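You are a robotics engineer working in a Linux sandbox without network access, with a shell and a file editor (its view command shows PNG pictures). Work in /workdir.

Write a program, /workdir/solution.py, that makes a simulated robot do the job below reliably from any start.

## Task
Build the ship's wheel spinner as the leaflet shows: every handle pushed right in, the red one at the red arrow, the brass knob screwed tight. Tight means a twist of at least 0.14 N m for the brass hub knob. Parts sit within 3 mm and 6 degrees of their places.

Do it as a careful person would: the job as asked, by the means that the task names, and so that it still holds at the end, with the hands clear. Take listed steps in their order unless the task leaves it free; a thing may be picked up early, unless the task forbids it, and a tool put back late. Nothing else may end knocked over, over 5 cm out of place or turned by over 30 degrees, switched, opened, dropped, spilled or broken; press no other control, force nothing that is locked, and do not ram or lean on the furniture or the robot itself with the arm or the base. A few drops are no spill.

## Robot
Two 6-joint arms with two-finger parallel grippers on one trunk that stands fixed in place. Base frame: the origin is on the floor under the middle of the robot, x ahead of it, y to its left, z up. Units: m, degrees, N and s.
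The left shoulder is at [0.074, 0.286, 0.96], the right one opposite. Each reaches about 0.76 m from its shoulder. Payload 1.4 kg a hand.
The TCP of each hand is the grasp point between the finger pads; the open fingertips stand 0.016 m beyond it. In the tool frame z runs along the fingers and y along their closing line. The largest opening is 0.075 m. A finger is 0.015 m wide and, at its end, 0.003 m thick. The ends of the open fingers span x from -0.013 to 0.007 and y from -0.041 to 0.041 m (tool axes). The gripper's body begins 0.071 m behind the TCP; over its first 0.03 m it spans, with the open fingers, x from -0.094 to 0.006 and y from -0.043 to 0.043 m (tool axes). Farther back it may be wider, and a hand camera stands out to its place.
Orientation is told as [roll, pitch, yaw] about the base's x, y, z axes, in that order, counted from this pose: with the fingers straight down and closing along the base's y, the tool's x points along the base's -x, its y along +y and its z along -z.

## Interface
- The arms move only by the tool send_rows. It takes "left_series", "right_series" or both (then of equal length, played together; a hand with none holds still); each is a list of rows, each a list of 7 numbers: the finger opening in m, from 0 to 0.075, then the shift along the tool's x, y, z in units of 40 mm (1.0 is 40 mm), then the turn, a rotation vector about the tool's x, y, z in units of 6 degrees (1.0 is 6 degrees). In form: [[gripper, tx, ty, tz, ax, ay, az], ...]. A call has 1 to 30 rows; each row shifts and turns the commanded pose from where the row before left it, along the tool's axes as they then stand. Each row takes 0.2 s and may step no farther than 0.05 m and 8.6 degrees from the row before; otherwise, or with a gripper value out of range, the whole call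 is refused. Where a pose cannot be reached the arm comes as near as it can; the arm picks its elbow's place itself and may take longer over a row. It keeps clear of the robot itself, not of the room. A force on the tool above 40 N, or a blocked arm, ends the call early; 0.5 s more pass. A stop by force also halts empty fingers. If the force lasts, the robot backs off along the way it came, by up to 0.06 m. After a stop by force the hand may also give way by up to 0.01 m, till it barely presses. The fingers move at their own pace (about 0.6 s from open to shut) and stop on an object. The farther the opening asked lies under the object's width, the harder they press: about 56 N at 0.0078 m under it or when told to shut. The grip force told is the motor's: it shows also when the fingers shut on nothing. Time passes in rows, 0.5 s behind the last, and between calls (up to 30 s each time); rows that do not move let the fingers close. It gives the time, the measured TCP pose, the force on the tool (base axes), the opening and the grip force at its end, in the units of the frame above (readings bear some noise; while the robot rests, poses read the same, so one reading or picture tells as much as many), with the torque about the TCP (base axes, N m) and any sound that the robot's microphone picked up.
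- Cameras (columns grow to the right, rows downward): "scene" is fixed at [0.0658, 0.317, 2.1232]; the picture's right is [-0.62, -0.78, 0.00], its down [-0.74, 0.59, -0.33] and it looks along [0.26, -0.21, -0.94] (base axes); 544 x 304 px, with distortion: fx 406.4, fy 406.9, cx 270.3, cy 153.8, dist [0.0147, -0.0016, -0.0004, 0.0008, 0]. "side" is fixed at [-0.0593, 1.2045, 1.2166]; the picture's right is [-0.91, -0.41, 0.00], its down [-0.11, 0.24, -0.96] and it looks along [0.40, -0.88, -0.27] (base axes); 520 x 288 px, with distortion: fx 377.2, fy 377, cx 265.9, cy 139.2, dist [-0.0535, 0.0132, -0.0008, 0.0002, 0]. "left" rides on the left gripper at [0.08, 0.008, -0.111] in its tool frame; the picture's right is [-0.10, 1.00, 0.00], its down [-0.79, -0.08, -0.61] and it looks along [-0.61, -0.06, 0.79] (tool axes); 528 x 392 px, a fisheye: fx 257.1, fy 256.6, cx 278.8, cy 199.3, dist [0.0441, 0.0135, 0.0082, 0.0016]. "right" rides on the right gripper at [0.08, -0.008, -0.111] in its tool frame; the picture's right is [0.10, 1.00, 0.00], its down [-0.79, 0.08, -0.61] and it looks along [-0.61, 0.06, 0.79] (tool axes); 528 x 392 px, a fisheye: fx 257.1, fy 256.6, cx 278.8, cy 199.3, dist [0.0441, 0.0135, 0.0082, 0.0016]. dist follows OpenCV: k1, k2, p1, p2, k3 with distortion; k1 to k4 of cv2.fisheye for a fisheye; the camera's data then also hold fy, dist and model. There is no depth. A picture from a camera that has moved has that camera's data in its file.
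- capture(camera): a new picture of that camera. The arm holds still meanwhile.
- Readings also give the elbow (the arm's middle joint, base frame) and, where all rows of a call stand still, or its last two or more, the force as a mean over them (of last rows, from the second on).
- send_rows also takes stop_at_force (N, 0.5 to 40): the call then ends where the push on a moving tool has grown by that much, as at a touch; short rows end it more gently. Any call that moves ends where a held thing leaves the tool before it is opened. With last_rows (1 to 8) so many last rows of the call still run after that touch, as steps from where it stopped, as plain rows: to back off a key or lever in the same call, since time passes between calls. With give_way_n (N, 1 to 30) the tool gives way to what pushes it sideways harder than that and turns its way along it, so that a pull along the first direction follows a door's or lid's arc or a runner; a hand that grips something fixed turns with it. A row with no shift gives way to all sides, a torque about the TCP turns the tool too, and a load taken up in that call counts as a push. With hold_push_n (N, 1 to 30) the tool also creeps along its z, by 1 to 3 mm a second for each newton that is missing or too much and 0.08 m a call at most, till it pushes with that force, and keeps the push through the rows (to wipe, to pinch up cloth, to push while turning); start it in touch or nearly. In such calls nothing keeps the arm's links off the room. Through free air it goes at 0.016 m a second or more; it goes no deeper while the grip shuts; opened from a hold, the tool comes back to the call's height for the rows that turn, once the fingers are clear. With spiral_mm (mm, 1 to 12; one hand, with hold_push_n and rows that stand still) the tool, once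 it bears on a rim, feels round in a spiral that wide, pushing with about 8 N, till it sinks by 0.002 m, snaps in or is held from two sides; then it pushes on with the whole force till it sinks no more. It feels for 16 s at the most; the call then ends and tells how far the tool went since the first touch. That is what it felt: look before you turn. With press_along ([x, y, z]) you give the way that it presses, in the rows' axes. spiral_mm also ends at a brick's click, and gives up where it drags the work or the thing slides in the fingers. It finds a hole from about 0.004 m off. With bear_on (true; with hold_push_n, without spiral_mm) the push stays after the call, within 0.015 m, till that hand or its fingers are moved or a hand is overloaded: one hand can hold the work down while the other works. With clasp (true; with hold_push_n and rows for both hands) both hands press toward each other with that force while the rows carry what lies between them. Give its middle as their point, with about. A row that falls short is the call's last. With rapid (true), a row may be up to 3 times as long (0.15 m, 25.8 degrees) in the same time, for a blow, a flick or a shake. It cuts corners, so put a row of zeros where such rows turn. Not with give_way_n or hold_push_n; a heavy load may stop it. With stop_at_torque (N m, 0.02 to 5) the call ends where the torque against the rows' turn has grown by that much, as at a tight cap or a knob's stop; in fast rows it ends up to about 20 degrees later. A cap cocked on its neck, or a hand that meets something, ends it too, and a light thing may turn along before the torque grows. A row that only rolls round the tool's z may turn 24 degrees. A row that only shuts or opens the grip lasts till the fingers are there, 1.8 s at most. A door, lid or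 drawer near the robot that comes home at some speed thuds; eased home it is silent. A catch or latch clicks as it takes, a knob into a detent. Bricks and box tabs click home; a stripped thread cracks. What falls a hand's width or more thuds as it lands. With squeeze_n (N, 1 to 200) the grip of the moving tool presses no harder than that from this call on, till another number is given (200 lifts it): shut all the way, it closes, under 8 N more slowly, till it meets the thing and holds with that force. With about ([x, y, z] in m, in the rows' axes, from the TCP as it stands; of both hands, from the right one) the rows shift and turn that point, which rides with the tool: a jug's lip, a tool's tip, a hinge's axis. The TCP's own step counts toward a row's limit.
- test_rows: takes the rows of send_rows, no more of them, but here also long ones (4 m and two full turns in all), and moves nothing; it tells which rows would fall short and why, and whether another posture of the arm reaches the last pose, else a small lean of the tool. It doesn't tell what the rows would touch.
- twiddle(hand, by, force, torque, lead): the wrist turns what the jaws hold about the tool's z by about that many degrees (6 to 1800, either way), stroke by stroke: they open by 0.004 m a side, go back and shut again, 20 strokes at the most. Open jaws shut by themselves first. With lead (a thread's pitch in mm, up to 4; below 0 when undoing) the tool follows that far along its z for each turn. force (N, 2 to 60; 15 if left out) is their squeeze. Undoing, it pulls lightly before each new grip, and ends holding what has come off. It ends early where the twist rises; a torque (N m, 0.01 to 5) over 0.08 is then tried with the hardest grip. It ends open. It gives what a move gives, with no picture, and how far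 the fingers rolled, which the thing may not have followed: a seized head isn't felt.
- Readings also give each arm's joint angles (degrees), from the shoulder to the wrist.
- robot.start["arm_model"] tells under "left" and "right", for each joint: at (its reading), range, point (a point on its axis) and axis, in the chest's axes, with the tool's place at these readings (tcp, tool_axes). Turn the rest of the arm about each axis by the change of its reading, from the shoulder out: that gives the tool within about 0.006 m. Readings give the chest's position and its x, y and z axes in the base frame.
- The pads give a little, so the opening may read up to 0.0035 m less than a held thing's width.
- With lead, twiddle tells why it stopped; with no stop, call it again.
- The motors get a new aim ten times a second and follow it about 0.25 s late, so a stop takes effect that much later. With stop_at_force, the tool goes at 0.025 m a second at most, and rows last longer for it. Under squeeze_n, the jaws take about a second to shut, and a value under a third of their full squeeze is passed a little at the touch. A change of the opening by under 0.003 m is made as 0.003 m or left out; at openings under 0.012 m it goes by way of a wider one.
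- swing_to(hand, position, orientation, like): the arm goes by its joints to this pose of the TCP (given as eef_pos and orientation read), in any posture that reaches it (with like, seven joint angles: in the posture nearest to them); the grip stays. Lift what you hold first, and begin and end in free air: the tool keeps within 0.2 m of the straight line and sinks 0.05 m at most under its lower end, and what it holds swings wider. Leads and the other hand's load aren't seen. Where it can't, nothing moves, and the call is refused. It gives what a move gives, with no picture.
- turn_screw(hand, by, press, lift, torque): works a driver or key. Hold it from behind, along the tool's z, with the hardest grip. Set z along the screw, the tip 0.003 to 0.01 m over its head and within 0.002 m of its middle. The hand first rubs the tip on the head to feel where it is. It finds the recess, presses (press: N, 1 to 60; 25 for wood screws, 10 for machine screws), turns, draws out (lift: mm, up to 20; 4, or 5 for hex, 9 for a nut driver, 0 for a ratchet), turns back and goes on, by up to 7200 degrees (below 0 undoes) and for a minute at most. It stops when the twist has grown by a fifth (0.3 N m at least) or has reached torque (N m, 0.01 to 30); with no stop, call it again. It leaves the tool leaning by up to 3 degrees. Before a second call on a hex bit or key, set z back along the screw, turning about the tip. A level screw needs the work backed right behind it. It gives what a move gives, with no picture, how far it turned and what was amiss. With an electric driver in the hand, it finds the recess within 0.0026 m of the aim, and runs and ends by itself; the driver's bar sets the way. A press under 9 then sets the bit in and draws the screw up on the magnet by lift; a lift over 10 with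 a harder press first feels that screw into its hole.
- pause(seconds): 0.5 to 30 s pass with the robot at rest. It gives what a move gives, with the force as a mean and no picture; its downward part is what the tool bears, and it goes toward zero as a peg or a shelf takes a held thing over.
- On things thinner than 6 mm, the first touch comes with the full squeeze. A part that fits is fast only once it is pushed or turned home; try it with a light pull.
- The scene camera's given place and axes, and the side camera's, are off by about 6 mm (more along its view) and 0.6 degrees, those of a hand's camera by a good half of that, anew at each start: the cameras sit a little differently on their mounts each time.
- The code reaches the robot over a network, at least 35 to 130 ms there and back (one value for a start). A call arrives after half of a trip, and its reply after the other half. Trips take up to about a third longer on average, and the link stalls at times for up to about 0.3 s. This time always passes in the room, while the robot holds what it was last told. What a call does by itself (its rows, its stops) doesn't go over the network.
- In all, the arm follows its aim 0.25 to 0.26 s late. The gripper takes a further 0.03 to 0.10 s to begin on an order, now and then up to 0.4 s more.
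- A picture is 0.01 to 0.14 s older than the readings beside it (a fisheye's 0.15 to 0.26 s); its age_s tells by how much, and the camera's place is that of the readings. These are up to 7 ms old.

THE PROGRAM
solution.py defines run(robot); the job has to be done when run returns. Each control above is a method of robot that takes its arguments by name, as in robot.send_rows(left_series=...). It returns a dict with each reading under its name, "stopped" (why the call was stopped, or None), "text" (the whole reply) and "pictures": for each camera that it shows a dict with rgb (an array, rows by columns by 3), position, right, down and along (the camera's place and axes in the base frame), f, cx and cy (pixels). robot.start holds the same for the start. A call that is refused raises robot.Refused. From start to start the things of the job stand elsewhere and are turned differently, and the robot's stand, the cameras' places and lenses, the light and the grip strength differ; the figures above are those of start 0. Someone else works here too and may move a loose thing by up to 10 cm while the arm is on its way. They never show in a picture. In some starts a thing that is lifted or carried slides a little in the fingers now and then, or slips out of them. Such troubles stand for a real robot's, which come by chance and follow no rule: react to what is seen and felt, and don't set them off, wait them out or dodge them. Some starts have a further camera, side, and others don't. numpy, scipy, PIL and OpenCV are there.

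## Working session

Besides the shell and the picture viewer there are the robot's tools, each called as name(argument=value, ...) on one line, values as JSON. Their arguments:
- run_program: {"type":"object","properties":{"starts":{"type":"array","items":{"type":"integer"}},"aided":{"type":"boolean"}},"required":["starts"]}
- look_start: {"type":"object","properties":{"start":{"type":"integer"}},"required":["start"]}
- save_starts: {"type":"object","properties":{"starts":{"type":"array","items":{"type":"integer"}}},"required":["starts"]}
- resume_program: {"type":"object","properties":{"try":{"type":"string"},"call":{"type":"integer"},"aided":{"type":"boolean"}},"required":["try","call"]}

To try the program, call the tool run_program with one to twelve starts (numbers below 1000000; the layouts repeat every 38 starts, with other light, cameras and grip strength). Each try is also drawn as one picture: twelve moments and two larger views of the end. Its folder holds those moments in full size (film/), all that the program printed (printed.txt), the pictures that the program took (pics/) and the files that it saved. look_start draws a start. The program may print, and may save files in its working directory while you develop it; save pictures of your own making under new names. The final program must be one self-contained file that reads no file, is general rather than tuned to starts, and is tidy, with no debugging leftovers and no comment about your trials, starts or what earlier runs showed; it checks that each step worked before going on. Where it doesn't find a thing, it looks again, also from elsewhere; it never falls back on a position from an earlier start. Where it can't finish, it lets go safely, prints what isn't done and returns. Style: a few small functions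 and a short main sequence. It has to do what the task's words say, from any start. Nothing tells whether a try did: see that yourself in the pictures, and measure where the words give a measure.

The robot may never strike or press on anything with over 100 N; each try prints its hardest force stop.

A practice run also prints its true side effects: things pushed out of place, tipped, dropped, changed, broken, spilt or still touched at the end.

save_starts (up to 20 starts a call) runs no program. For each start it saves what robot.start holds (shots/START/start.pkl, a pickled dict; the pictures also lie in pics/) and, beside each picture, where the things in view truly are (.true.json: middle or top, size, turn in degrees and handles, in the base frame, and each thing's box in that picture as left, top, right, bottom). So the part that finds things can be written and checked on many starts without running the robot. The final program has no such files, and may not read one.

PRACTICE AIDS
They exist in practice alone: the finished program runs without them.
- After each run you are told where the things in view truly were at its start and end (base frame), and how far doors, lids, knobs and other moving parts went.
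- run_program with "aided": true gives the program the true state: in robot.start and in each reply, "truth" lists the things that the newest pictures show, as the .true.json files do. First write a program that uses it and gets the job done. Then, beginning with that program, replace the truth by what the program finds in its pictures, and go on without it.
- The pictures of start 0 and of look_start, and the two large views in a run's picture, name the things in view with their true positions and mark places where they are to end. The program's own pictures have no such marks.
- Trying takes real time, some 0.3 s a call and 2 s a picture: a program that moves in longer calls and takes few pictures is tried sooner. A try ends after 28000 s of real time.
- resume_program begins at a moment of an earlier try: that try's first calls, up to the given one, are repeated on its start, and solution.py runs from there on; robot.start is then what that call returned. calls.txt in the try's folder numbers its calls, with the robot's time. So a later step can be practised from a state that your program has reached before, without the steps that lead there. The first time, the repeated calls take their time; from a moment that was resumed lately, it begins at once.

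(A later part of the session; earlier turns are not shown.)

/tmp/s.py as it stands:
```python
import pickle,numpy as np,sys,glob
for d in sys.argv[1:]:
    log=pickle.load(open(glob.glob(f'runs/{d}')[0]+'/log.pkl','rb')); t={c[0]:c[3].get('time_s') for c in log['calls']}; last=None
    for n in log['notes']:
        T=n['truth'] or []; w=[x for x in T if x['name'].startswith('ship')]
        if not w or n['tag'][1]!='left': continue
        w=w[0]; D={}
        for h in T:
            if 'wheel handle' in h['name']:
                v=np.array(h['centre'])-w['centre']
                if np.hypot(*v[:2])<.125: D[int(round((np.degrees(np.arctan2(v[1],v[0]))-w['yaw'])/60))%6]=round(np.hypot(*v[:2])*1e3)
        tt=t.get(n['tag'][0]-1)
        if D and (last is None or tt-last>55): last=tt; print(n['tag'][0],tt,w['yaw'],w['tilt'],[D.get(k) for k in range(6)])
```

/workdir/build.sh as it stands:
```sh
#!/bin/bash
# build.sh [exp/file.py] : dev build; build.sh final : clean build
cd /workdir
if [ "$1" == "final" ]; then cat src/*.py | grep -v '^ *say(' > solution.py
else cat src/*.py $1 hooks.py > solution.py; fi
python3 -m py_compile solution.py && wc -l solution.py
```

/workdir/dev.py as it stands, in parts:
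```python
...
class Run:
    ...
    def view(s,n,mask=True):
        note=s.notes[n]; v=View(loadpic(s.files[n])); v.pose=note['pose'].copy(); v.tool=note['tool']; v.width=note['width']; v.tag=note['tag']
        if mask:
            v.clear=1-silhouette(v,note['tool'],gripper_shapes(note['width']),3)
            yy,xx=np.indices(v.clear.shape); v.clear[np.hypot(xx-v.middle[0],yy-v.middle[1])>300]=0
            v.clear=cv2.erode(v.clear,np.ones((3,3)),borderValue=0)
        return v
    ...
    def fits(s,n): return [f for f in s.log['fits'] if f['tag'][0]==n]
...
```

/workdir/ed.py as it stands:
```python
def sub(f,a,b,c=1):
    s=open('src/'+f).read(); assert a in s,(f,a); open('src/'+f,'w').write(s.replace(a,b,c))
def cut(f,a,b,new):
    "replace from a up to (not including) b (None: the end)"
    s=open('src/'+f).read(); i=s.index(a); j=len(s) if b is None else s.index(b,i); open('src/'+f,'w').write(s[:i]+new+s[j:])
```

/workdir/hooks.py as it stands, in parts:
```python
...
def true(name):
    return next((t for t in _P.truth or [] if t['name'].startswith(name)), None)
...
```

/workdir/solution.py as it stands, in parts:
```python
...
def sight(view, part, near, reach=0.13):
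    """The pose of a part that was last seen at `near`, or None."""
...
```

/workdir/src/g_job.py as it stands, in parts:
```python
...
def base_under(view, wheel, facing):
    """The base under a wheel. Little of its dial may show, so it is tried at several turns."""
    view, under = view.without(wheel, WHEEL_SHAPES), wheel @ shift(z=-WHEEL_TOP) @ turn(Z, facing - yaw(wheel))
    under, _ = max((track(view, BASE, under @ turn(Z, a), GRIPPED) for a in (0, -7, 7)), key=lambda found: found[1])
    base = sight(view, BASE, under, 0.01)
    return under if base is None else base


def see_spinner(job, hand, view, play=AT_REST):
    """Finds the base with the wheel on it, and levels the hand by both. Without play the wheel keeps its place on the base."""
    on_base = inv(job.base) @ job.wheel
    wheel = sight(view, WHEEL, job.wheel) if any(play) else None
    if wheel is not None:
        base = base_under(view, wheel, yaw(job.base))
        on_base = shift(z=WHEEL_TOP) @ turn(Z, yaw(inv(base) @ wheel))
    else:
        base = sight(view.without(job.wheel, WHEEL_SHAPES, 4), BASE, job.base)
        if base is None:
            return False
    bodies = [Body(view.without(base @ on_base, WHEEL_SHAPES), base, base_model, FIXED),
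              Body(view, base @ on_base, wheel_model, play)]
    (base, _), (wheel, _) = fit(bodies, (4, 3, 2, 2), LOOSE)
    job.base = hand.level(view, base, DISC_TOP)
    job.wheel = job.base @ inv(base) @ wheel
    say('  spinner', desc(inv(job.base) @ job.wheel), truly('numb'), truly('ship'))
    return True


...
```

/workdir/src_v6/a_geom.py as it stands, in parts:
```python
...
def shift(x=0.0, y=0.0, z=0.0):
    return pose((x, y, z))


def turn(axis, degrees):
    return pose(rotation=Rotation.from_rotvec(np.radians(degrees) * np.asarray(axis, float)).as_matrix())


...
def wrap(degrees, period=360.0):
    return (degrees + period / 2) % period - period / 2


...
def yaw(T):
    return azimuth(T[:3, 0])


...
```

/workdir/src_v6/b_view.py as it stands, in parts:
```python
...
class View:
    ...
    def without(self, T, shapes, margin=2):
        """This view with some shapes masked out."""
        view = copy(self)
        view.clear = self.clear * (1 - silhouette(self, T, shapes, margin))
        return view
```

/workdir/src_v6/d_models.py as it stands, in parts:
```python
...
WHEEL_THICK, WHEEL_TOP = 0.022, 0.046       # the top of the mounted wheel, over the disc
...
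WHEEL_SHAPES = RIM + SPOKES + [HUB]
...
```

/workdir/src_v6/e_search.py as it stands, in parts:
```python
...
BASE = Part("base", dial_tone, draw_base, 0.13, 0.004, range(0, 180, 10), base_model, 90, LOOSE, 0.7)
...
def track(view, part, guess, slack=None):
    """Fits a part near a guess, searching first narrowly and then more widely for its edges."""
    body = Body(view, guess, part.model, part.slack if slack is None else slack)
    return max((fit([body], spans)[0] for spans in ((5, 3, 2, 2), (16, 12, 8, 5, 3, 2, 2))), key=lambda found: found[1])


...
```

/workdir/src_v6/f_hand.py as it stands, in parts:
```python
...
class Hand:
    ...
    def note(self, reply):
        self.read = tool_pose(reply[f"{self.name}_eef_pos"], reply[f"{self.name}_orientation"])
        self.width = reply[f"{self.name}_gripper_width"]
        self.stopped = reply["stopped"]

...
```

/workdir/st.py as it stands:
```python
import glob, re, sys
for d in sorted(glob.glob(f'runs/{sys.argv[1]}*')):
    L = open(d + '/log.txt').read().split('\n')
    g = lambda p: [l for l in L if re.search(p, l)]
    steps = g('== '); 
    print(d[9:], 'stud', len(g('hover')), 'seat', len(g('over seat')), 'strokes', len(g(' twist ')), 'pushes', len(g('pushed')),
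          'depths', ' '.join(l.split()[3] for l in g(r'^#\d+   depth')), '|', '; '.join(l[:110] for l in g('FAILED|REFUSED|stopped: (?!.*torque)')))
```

run_program(starts=[158,82,15,230], aided=true)

```text
start 158: the program ran to its end; ended at 1521 s after 918 calls; force stops 0; side effects: none; picture: runs/046_start158/film.png
truly, at the start (base frame, m): numbered spinner base middle [0.546, 0.034, 0.797], turned -179.0 degrees; ship wheel middle [0.49, 0.29, 0.78], turned -3.0 degrees; wheel handle middle [0.417, -0.186, 0.788], turned 177.0 degrees; wheel handle middle [0.427, -0.311, 0.788], turned 177.0 degrees; wheel handle middle [0.474, -0.182, 0.788], turned 177.0 degrees; red wheel handle middle [0.485, -0.306, 0.788], turned 177.0 degrees; wheel handle middle [0.532, -0.177, 0.788], turned 177.0 degrees; wheel handle middle [0.543, -0.301, 0.788], turned 177.0 degrees; brass hub knob middle [0.587, -0.191, 0.781], turned 95.0 degrees; handle board middle [0.502, -0.243, 0.773], turned -85.0 degrees
truly, at the end (base frame, m): numbered spinner base middle [0.559, 0.054, 0.797], turned 171.0 degrees; ship wheel middle [0.559, 0.054, 0.811], turned -83.0 degrees; wheel handle middle [0.64, 0.115, 0.81], turned -67.0 degrees; wheel handle middle [0.465, 0.094, 0.81], turned 55.0 degrees; wheel handle middle [0.651, 0.014, 0.81], turned -127.0 degrees; red wheel handle middle [0.57, -0.048, 0.81], turned 171.0 degrees; wheel handle middle [0.547, 0.156, 0.81], turned -8.0 degrees; wheel handle middle [0.478, -0.007, 0.81], turned 116.0 degrees; brass hub knob middle [0.559, 0.054, 0.836], turned 160.0 degrees; handle board middle [0.502, -0.243, 0.773], turned -85.0 degrees; wheel board middle [0.5, 0.382, 0.771], turned -89.0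 degrees; striped menu card middle [0.727, -0.404, 0.799], turned -121.0 degrees
Trying again, because INJECTED.
Trying again, because a handle is not right in.
Trying again, because a handle is not right in.
Trying again, because a handle is not right in.
Trying again, because INJECTED.
calls 918 cpu 271 robot time 1521.3

start 82: the program ran to its end; ended at 1510 s after 889 calls; force stops 0; side effects: none; picture: runs/046_start82/film.png
truly, at the start (base frame, m): numbered spinner base middle [0.546, 0.034, 0.797], turned -179.0 degrees; ship wheel middle [0.49, 0.29, 0.78], turned -3.0 degrees; wheel handle middle [0.417, -0.186, 0.788], turned 177.0 degrees; wheel handle middle [0.427, -0.311, 0.788], turned 177.0 degrees; wheel handle middle [0.474, -0.182, 0.788], turned 177.0 degrees; red wheel handle middle [0.485, -0.306, 0.788], turned 177.0 degrees; wheel handle middle [0.532, -0.177, 0.788], turned 177.0 degrees; wheel handle middle [0.543, -0.301, 0.788], turned 177.0 degrees; brass hub knob middle [0.587, -0.191, 0.781], turned 95.0 degrees; side plate middle [0.48, -0.69, 0.77], turned -90.0 degrees; handle board middle [0.502, -0.243, 0.773], turned -85.0 degrees
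truly, at the end (base frame, m): numbered spinner base middle [0.547, 0.051, 0.797], turned 172.0 degrees; ship wheel middle [0.547, 0.051, 0.811], turned -83.0 degrees; wheel handle middle [0.628, 0.112, 0.81], turned -67.0 degrees; wheel handle middle [0.454, 0.09, 0.81], turned 54.0 degrees; wheel handle middle [0.64, 0.011, 0.81], turned -127.0 degrees; red wheel handle middle [0.559, -0.051, 0.81], turned 172.0 degrees; wheel handle middle [0.535, 0.153, 0.81], turned -161.0 degrees; wheel handle middle [0.467, -0.011, 0.81], turned 115.0 degrees; brass hub knob middle [0.547, 0.051, 0.836], turned 166.0 degrees; handle board middle [0.501, -0.243, 0.773], turned -85.0 degrees; wheel board middle [0.5, 0.382, 0.771], turned -89.0 degrees; striped menu card middle [0.727, -0.404, 0.799], turned -121.0 degrees
Trying again, because INJECTED.
Trying again, because INJECTED.
Trying again, because a handle is not right in.
Trying again, because a handle is not right in.
calls 889 cpu 239 robot time 1509.6

start 15: the program ran to its end; ended at 1337 s after 879 calls; force stops 0; side effects: none; picture: runs/046_start15/film.png
truly, at the start (base frame, m): numbered spinner base middle [0.513, 0.004, 0.797], turned -81.0 degrees; ship wheel middle [0.433, 0.298, 0.78], turned 25.0 degrees; wheel handle middle [0.418, -0.245, 0.788], turned 172.0 degrees; wheel handle middle [0.417, -0.37, 0.788], turned 172.0 degrees; wheel handle middle [0.476, -0.245, 0.788], turned 172.0 degrees; red wheel handle middle [0.475, -0.37, 0.788], turned 172.0 degrees; wheel handle middle [0.534, -0.245, 0.788], turned 172.0 degrees; wheel handle middle [0.533, -0.37, 0.788], turned 172.0 degrees; brass hub knob middle [0.586, -0.279, 0.781], turned -90.0 degrees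; handle board middle [0.498, -0.308, 0.773], turned -90.0 degrees
truly, at the end (base frame, m): numbered spinner base middle [0.513, 0.011, 0.797], turned -84.0 degrees; ship wheel middle [0.513, 0.011, 0.811], turned -87.0 degrees; wheel handle middle [0.598, 0.065, 0.81], turned -72.0 degrees; wheel handle middle [0.423, 0.058, 0.81], turned 47.0 degrees; wheel handle middle [0.604, -0.037, 0.81], turned -134.0 degrees; red wheel handle middle [0.517, -0.091, 0.81], turned 168.0 degrees; wheel handle middle [0.508, 0.112, 0.81], turned -9.0 degrees; wheel handle middle [0.428, -0.044, 0.81], turned 110.0 degrees; brass hub knob middle [0.513, 0.011, 0.836], turned -6.0 degrees; handle board middle [0.498, -0.308, 0.773], turned -90.0 degrees; wheel board middle [0.5, 0.362, 0.771], turned -92.0 degrees; striped menu card middle [0.727, -0.404, 0.799], turned -121.0 degrees
Trying again, because INJECTED.
Trying again, because a handle is not right in.
Trying again, because INJECTED.
calls 879 cpu 216 robot time 1336.8

start 230: the program ran to its end; ended at 1193 s after 731 calls; force stops 0; side effects: none; picture: runs/046_start230/film.png
truly, at the start (base frame, m): numbered spinner base middle [0.474, 0.085, 0.797], turned -113.0 degrees; ship wheel middle [0.468, 0.477, 0.78], turned -25.0 degrees; wheel handle middle [0.433, -0.186, 0.788], turned 171.0 degrees; wheel handle middle [0.431, -0.311, 0.788], turned 171.0 degrees; wheel handle middle [0.491, -0.187, 0.788], turned 171.0 degrees; red wheel handle middle [0.489, -0.312, 0.788], turned 171.0 degrees; wheel handle middle [0.549, -0.188, 0.788], turned 171.0 degrees; wheel handle middle [0.547, -0.313, 0.788], turned 171.0 degrees; brass hub knob middle [0.6, -0.222, 0.781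], turned -91.0 degrees; handle board middle [0.512, -0.251, 0.773], turned -91.0 degrees
truly, at the end (base frame, m): numbered spinner base middle [0.479, 0.094, 0.797], turned -117.0 degrees; ship wheel middle [0.479, 0.094, 0.811], turned -81.0 degrees; wheel handle middle [0.558, 0.158, 0.81], turned -63.0 degrees; wheel handle middle [0.384, 0.131, 0.81], turned 56.0 degrees; wheel handle middle [0.573, 0.057, 0.81], turned -123.0 degrees; red wheel handle middle [0.495, -0.006, 0.81], turned 177.0 degrees; wheel handle middle [0.463, 0.195, 0.81], turned -4.0 degrees; wheel handle middle [0.4, 0.031, 0.81], turned 116.0 degrees; brass hub knob middle [0.479, 0.094, 0.836], turned -1.0 degrees; handle board middle [0.512, -0.251, 0.773], turned -91.0 degrees; wheel board middle [0.495, 0.427, 0.771], turned -91.0 degrees; side plate middle [0.48, -0.64, 0.77], turned -90.0 degrees; striped menu card middle [0.727, -0.354, 0.799], turned -121.0 degrees
Trying again, because INJECTED.
Trying again, because INJECTED.
calls 731 cpu 201 robot time 1193.4
```

```bash
cd /workdir; python3 st.py 046 | cut -c1-160; for s in 158 82 15 230; do echo == $s; grep -h "pushed\|FAILED" runs/046_start$s/log.txt | sed 's/^#[0-9]* //; s/FAILED fit_handle//' | tr '\n' ';'; echo; grep -A14 INJECTED runs/046_start$s/log.txt | grep "lying\|cradles" | cut -c1-200; done; python3 /tmp/s.py 046_start158 | cut -c1-100; grep "lying" runs/046_start15/log.txt | head -2
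```

```text
start15 stud 3 seat 10 strokes 28 pushes 9 depths 15.5 14.4 14.2 10.1 15.1 15.4 14.9 15.2 | #451 FAILED fit_handle INJECTED; #587 FAILED fit_handle a handle is 
start158 stud 4 seat 5 strokes 37 pushes 9 depths 15.1 12.7 10.7 15.5 14.3 12.6 15.5 13.2 9.5 12.4 10.0 15.7 15.0 15.0 | #487 FAILED fit_handle INJECTED; #546 F
start230 stud 2 seat 5 strokes 23 pushes 9 depths 15.7 15.8 15.5 15.8 15.4 15.4 | #360 FAILED fit_handle INJECTED; #609 FAILED fit_handle INJECTED
start82 stud 1 seat 8 strokes 37 pushes 7 depths 15.2 15.6 15.5 15.3 12.9 10.8 12.5 10.7 15.5 15.1 | #485 FAILED fit_handle INJECTED; #712 FAILED fit_handle INJ
== 158
pushed 8 14.9 -0.3; INJECTED;pushed 8 10.9 -2.0;pushed 10 11.5 -5.1; a handle is not right in;pushed 8 12.0 -1.3;pushed 10 13.3 -4.2; a handle is not right in;pushed 8 10.3 -0.8;pushed 10 11.7 -3.1; a handle is not right in; INJECTED;pushed 8 14.3 -1.3;pushed 8 14.7 -0.5;
#496   cradles ['brown', 'brown', 'brown', 'none', 'brown', 'brown']
#496 lying [[-80.0, 64.0, 15.0], [-81.0, -61.0, 15.0], [-21.0, 64.0, 15.0], [36.0, 63.0, 15.0], [36.0, -61.0, 15.0]]
#817   cradles ['none', 'none', 'none', 'none', 'brown', 'brown']
#817 lying [[-79.0, -60.0, 15.0], [37.0, -61.0, 15.0]]
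== 82
pushed 8 15.0 -1.0; INJECTED;pushed 8 15.2 -1.7;pushed 8 15.1 -1.9;pushed 8 12.5 -1.6;pushed 10 14.3 -4.5; INJECTED;pushed 8 12.6 -1.4; a handle is not right in; a handle is not right in;pushed 8 14.5 -0.8;
#494   cradles ['brown', 'brown', 'brown', 'none', 'brown', 'brown']
#494 lying [[-79.0, 64.0, 15.0], [-80.0, -61.0, 15.0], [-21.0, 63.0, 15.0], [37.0, 63.0, 15.0], [37.0, -61.0, 15.0]]
#721   cradles ['none', 'none', 'none', 'none', 'brown', 'brown']
#721 lying [[-79.0, -62.0, 15.0], [37.0, -61.0, 15.0]]
== 15
pushed 8 15.3 0.0; INJECTED;pushed 8 10.9 -2.3;pushed 10 12.3 -4.9;pushed 8 13.0 -1.9; a handle is not right in;pushed 8 14.8 -0.7; INJECTED;pushed 8 12.1 -1.2;pushed 10 13.6 -3.5;pushed 8 1.3 -0.5;pushed 8 14.4 -0.8;
#460   cradles ['brown', 'brown', 'brown', 'none', 'brown', 'brown']
#460 lying [[-80.0, 63.0, 15.0], [-81.0, -62.0, 15.0], [-22.0, 63.0, 15.0], [36.0, 63.0, 15.0], [35.0, -62.0, 15.0]]
#741   cradles ['none', 'none', 'none', 'none', 'brown', 'brown']
#741 lying [[-81.0, -61.0, 15.0], [35.0, -62.0, 15.0]]
== 230
pushed 8 15.6 -1.5; INJECTED;pushed 8 15.5 -1.5;pushed 8 1.2 -2.3;pushed 8 15.3 -1.6;pushed 8 0.3 -1.9;pushed 8 -0.0 -1.3;pushed 8 15.2 -1.3; INJECTED;pushed 8 16.7 -2.5;pushed 8 15.9 -1.3;
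#369   cradles ['brown', 'brown', 'brown', 'none', 'brown', 'brown']
#369 lying [[-80.0, 64.0, 15.0], [-80.0, -61.0, 15.0], [-22.0, 64.0, 15.0], [36.0, 64.0, 15.0], [36.0, -61.0, 15.0]]
#618   cradles ['none', 'none', 'none', 'none', 'brown', 'brown']
#618 lying [[-79.0, -61.0, 15.0], [36.0, -61.0, 15.0]]
441 844.8 -141.0 0 [102, None, None, None, None, None]
500 927.8 157.0 0 [101, None, None, None, None, None]
546 988.5 158.0 0 [102, 104, None, None, None, None]
582 1047.3 158.0 0 [102, 101, None, None, None, None]
638 1117.7 100.0 0 [102, 101, 102, None, None, None]
674 1178.0 99.0 0 [103, 102, 101, None, None, None]
725 1243.9 40.0 0 [103, 101, 101, 104, None, None]
763 1307.8 40.0 0 [103, 101, 101, 101, None, None]
821 1389.6 -21.0 0 [104, 101, 100, 101, None, None]
867 1446.8 -22.0 0 [103, 102, 102, 102, 101, None]
916 1513.0 -83.0 0 [103, 100, 101, 103, 102, 101]
#340 lying [[-80.0, 63.0, 15.0], [-81.0, -62.0, 15.0], [-22.0, 63.0, 15.0], [-23.0, -62.0, 15.0], [36.0, 63.0, 15.0], [35.0, -62.0, 15.0]]
#405 lying [[-80.0, 63.0, 15.0], [-81.0, -62.0, 15.0], [-22.0, 63.0, 15.0], [36.0, 63.0, 15.0], [35.0, -62.0, 15.0]]
```

```bash
cd /workdir; cat > exp/creep.py <<'E'


def run(robot):
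    for k in range(6):
        robot.capture(camera='scene'); w = true('ship')
        print(robot.last.get('time_s'), [round(float(np.hypot(*(np.array(t['centre']) - w['centre'])[:2]) * 1e3), 1) for t in robot.truth if 'wheel handle' in t['name']])
        for _ in range(5):
            robot.pause(seconds=30)
E
./build.sh exp/creep.py; tail -1 runs/046_start158/calls.txt
```

```text
1643 solution.py
918 1521.3 s send_rows
```

resume_program(try="046_start158", call=918, aided=true)

```text
start 158: the program ran to its end; ended at 2438 s after 36 calls; force stops 0; side effects: none; picture: runs/047_start158/film.png
truly, at the start (base frame, m): numbered spinner base middle [0.546, 0.034, 0.797], turned -179.0 degrees; ship wheel middle [0.49, 0.29, 0.78], turned -3.0 degrees; wheel handle middle [0.417, -0.186, 0.788], turned 177.0 degrees; wheel handle middle [0.427, -0.311, 0.788], turned 177.0 degrees; wheel handle middle [0.474, -0.182, 0.788], turned 177.0 degrees; red wheel handle middle [0.485, -0.306, 0.788], turned 177.0 degrees; wheel handle middle [0.532, -0.177, 0.788], turned 177.0 degrees; wheel handle middle [0.543, -0.301, 0.788], turned 177.0 degrees; brass hub knob middle [0.587, -0.191, 0.781], turned 95.0 degrees; handle board middle [0.502, -0.243, 0.773], turned -85.0 degrees
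truly, at the end (base frame, m): numbered spinner base middle [0.559, 0.054, 0.797], turned 171.0 degrees; ship wheel middle [0.559, 0.054, 0.811], turned -83.0 degrees; wheel handle middle [0.64, 0.115, 0.81], turned -67.0 degrees; wheel handle middle [0.465, 0.094, 0.81], turned 55.0 degrees; wheel handle middle [0.651, 0.014, 0.81], turned -127.0 degrees; red wheel handle middle [0.57, -0.048, 0.81], turned 171.0 degrees; wheel handle middle [0.547, 0.156, 0.81], turned -8.0 degrees; wheel handle middle [0.478, -0.007, 0.81], turned 116.0 degrees; brass hub knob middle [0.559, 0.054, 0.836], turned 160.0 degrees; handle board middle [0.502, -0.243, 0.773], turned -85.0 degrees; wheel board middle [0.5, 0.382, 0.771], turned -89.0 degrees
1521.3 [101.4, 102.2, 100.3, 102.6, 102.7, 101.4]
1674.1 [101.4, 102.2, 100.3, 102.6, 102.7, 101.4]
1826.9 [101.4, 102.2, 100.3, 102.6, 102.7, 101.4]
1979.6 [101.4, 102.2, 100.3, 102.6, 102.7, 101.4]
2132.4 [101.4, 102.2, 100.3, 102.6, 102.7, 101.4]
2285.2 [101.4, 102.2, 100.3, 102.6, 102.7, 101.4]
calls 36 cpu 0 robot time 2438.1
```

```bash
cd /workdir; cat > h14.py <<'E'
exec(open('dev.py').read())
import re
from multiprocessing import Pool
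def one(d):
    R=Run(d); out=[]; N=[n for n,note in R.notes.items() if note['tag'][1]=='left' and note['width']<.046 and any(f['joint'] for f in R.fits(n))]
    for n in N[-12:][::3]+N[5:6]:
        F=R.fits(n); b,w=[f for f in F if f['joint']][-2:]; W=[f for f in F if f['model']=='wheel_model' and not f['joint']]
        if not W: continue
        wheel=max(W,key=lambda f:f['q'])['T']; v=R.view(n); v.pose=b['pose']; v=v.without(wheel,WHEEL_SHAPES)
        under=wheel@shift(z=-WHEEL_TOP)@turn(Z,yaw(b['T'])-yaw(wheel)); row=[]
        for a in (0,-4,4,-8,8,-12,12):
            T,q=track(v,BASE,under@turn(Z,a)); row.append((wrap(yaw(T)-yaw(b['T'])),q))
        out.append(row)
    return out
if __name__=='__main__':
    ds=sorted(glob.glob('runs/03[89]_*')+glob.glob('runs/04[01]_*'))
    with Pool(2) as p: A=np.array(sum(p.map(one,ds),[]))
    right=abs(A[...,0]-A[:,:1,0])<1
    print(len(A),'converged',right.mean(0).round(2)); print('right share',np.percentile(A[:,0,1],[0,2,5,10,25,50]).round(2)); print('wrong share',np.percentile(A[...,1][~right],[50,75,90,97,100]).round(2))
    print('wrong minus right',np.sort((A[...,1]-A[:,:1,1])[~right])[-6:].round(2)); print(A[(~right)&(A[...,1]>.68)].round(2))
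E
time python3 h14.py
```

```text
120 converged [1.   0.94 0.98 0.72 0.81 0.41 0.51]
right share [0.73 0.75 0.76 0.77 0.81 0.9 ]
wrong share [0.51 0.55 0.61 0.66 0.7 ]
wrong minus right [-0.09 -0.07 -0.06 -0.06 -0.06 -0.04]
[[ 15.39   0.69]
 [-11.06   0.69]
 [ -2.24   0.7 ]
 [ -1.25   0.68]]
real	1m46.921s
user	3m24.986s
sys	0m1.290s
```

```bash
cd /workdir; cat > /tmp/e.py <<'E'
from ed import *
cut('g_job.py',"    under, _ = max((track(view, BASE","\n\ndef see_spinner",'''    for angle in (0, -7, 7, -14, 14):
        base = sight(view, BASE, under @ turn(Z, angle), 0.01)
        if base is not None:
            return base
    return under
''')
sub('g_job.py','''"""Finds the base with the wheel on it, and levels the hand by both. Without play the wheel keeps its place on the base."""''','''"""Finds the base with the wheel on it, and levels the hand by both. A wheel with no play keeps its place on the base."""''')
E
PYTHONPATH=. python3 /tmp/e.py; sed -n '/^def base_under/,/^def see_spinner/p' src/g_job.py; python3 /tmp/r5.py | grep "^left\|^493" | cut -c1-70; ./build.sh final; python3 /tmp/unused.py; awk 'length>125' solution.py | wc -l; cp solution.py solution_048.py; diff solution_042.py solution.py | head -150
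```

```text
def base_under(view, wheel, facing):
    """The base under a wheel. Little of its dial may show, so it is tried at several turns."""
    view, under = view.without(wheel, WHEEL_SHAPES), wheel @ shift(z=-WHEEL_TOP) @ turn(Z, facing - yaw(wheel))
    for angle in (0, -7, 7, -14, 14):
        base = sight(view, BASE, under @ turn(Z, angle), 0.01)
        if base is not None:
            return base
    return under


def see_spinner(job, hand, view, play=AT_REST):
left [ 0.0495  0.1062 46.8438] tilt [-2.2 -0.1] yaw -93.7
493 True 0.71 tip [-2.1 -9.  -1.4] [1.0, 0.18] free yaw 0.1 0.2 held [
left [-0.1071  0.1117 46.6276] tilt [-1.7 -0.2] yaw -93.8
left [-0.0196  0.0784 46.6123] tilt [-1.3 -0.3] yaw -94.0
1510 solution.py
unused global run
unused arg fingers_model view
unused arg fingers_model T
unused arg draw_base eye
unused arg draw_board eye
undefined []
long []
0
714d713
<         self.sides = [0.0]      # how far beside its hole each peg seemed to be once it was in
808c807,808
< PLAY = [0.0002, 0.0002, 0.0002, 0.3, 0.3, 8]        # of the wheel on its axle
---
> AT_REST = [0.0002, 0.0002, 0.0002, 0.3, 0.3, 8]     # the wheel's play on its axle
> GRIPPED = [0.001, 0.001, 0.001, 2, 2, 8]
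821,824c821,834
< def see_spinner(job, hand, view, turning=True):
<     """Finds the base with the wheel on it, and levels the hand by both. A wheel not turning keeps its place on the base."""
<     on_base, base = inv(job.base) @ job.wheel, None
<     wheel = sight(view, WHEEL, job.wheel) if turning else None
---
> def base_under(view, wheel, facing):
>     """The base under a wheel. Little of its dial may show, so it is tried at several turns."""
>     view, under = view.without(wheel, WHEEL_SHAPES), wheel @ shift(z=-WHEEL_TOP) @ turn(Z, facing - yaw(wheel))
>     for angle in (0, -7, 7, -14, 14):
>         base = sight(view, BASE, under @ turn(Z, angle), 0.01)
>         if base is not None:
>             return base
>     return under
> 
> 
> def see_spinner(job, hand, view, play=AT_REST):
>     """Finds the base with the wheel on it, and levels the hand by both. A wheel with no play keeps its place on the base."""
>     on_base = inv(job.base) @ job.wheel
>     wheel = sight(view, WHEEL, job.wheel) if any(play) else None
826,828c836
<         under = wheel @ shift(z=-WHEEL_TOP) @ turn(Z, yaw(job.base) - yaw(wheel))
<         base = sight(view.without(wheel, WHEEL_SHAPES), BASE, under, 0.01)
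<         base = under if base is None else base
---
>         base = base_under(view, wheel, yaw(job.base))
835c843
<               Body(view, base @ on_base, wheel_model, PLAY if turning else FIXED)]
---
>               Body(view, base @ on_base, wheel_model, play)]
1197a1206
> IN_CRADLE = [0.002, 0.001, 0, 0, 0, 2]
1236c1245
<         left_to_go = (yaw(job.wheel) - hold - 150 + 12) % 360 - 12
---
>         left_to_go = (yaw(job.wheel) - hold - 150 + 25) % 360 - 25
1250c1259
<         if not see_spinner(job, hand, hand.look()):
---
>         if not see_spinner(job, hand, hand.look(), GRIPPED):
1273c1282
<                 fits = [track(view, HANDLE, guess) for guess in (T, T @ shift(-0.012) @ REVERSED)]
---
>                 fits = [track(view, HANDLE, guess) for guess in (T, *(T @ shift(x) @ REVERSED for x in (-0.012, -0.024)))]
1280a1290,1299
> def lay_down(job, cradle):
>     """Lays the held handle into a cradle."""
>     hand = job.right
>     gaze(hand, job.board)
>     for height in (0.05, 0.02, 0.001):
>         see_board(job, hand, hand.look())
>         hand.travel(above(job.board @ cradle, height) @ inv(hand.held), CLEAR, 0.002)
>     let_go(hand, HANDLE_OPENING)
> 
> 
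1309,1313c1328,1334
<     gaze(hand, job.board)
<     for height in (0.05, 0.02, 0.001):
<         see_board(job, hand, hand.look())
<         hand.travel(above(job.board @ cradle, height) @ inv(hand.held), CLEAR, 0.002)
<     let_go(hand, HANDLE_OPENING)
---
>     lay_down(job, cradle)
> 
> 
> def in_cradle(view, T):
>     """What a cradle at T holds: "red", "brown" or "none"; None if it is hidden or a handle lies awry in it."""
>     colour, (_, share) = handle_colour(view, T), fit([Body(view, T, handle_model, IN_CRADLE)], (4, 3, 2, 2))[0]
>     return colour if colour == "none" or share > 0.3 else None
1323c1344
<                 seen = [handle_colour(view, job.board @ cradle) for cradle in CRADLES]
---
>                 seen = [in_cradle(view, job.board @ cradle) for cradle in CRADLES]
1364c1385
<     if not see_spinner(job, hand, view.without(hand.pose @ hand.held, HANDLE_SHAPES, 1), False):
---
>     if not see_spinner(job, hand, view.without(hand.pose @ hand.held, HANDLE_SHAPES, 1), FIXED):
1380c1401
<         depth, side, rise = see_held_handle(job, gripped)
---
>         depth, _, rise = see_held_handle(job, gripped)
1385d1405
<     job.sides.append(np.clip(side, -0.002, 0.002))
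1396c1416
<             if try_hole(job, gripped, np.array(aside) / 1000 + (np.mean(job.sides), 0)):
---
>             if try_hole(job, gripped, np.array(aside) / 1000):
1402c1422
<         see_spinner(job, job.left, job.left.look())
---
>         see_spinner(job, job.left, job.left.look(), GRIPPED)
1421c1441
<     depth = handle_depth(job, view) if see_spinner(job, hand, view, False) else None
---
>     depth = handle_depth(job, view) if see_spinner(job, hand, view, FIXED) else None
1449c1469,1473
<         insert_handle(job)
---
>         try:
>             insert_handle(job)
>         finally:
>             if job.right.held is not None:
>                 lay_down(job, cradle)
```

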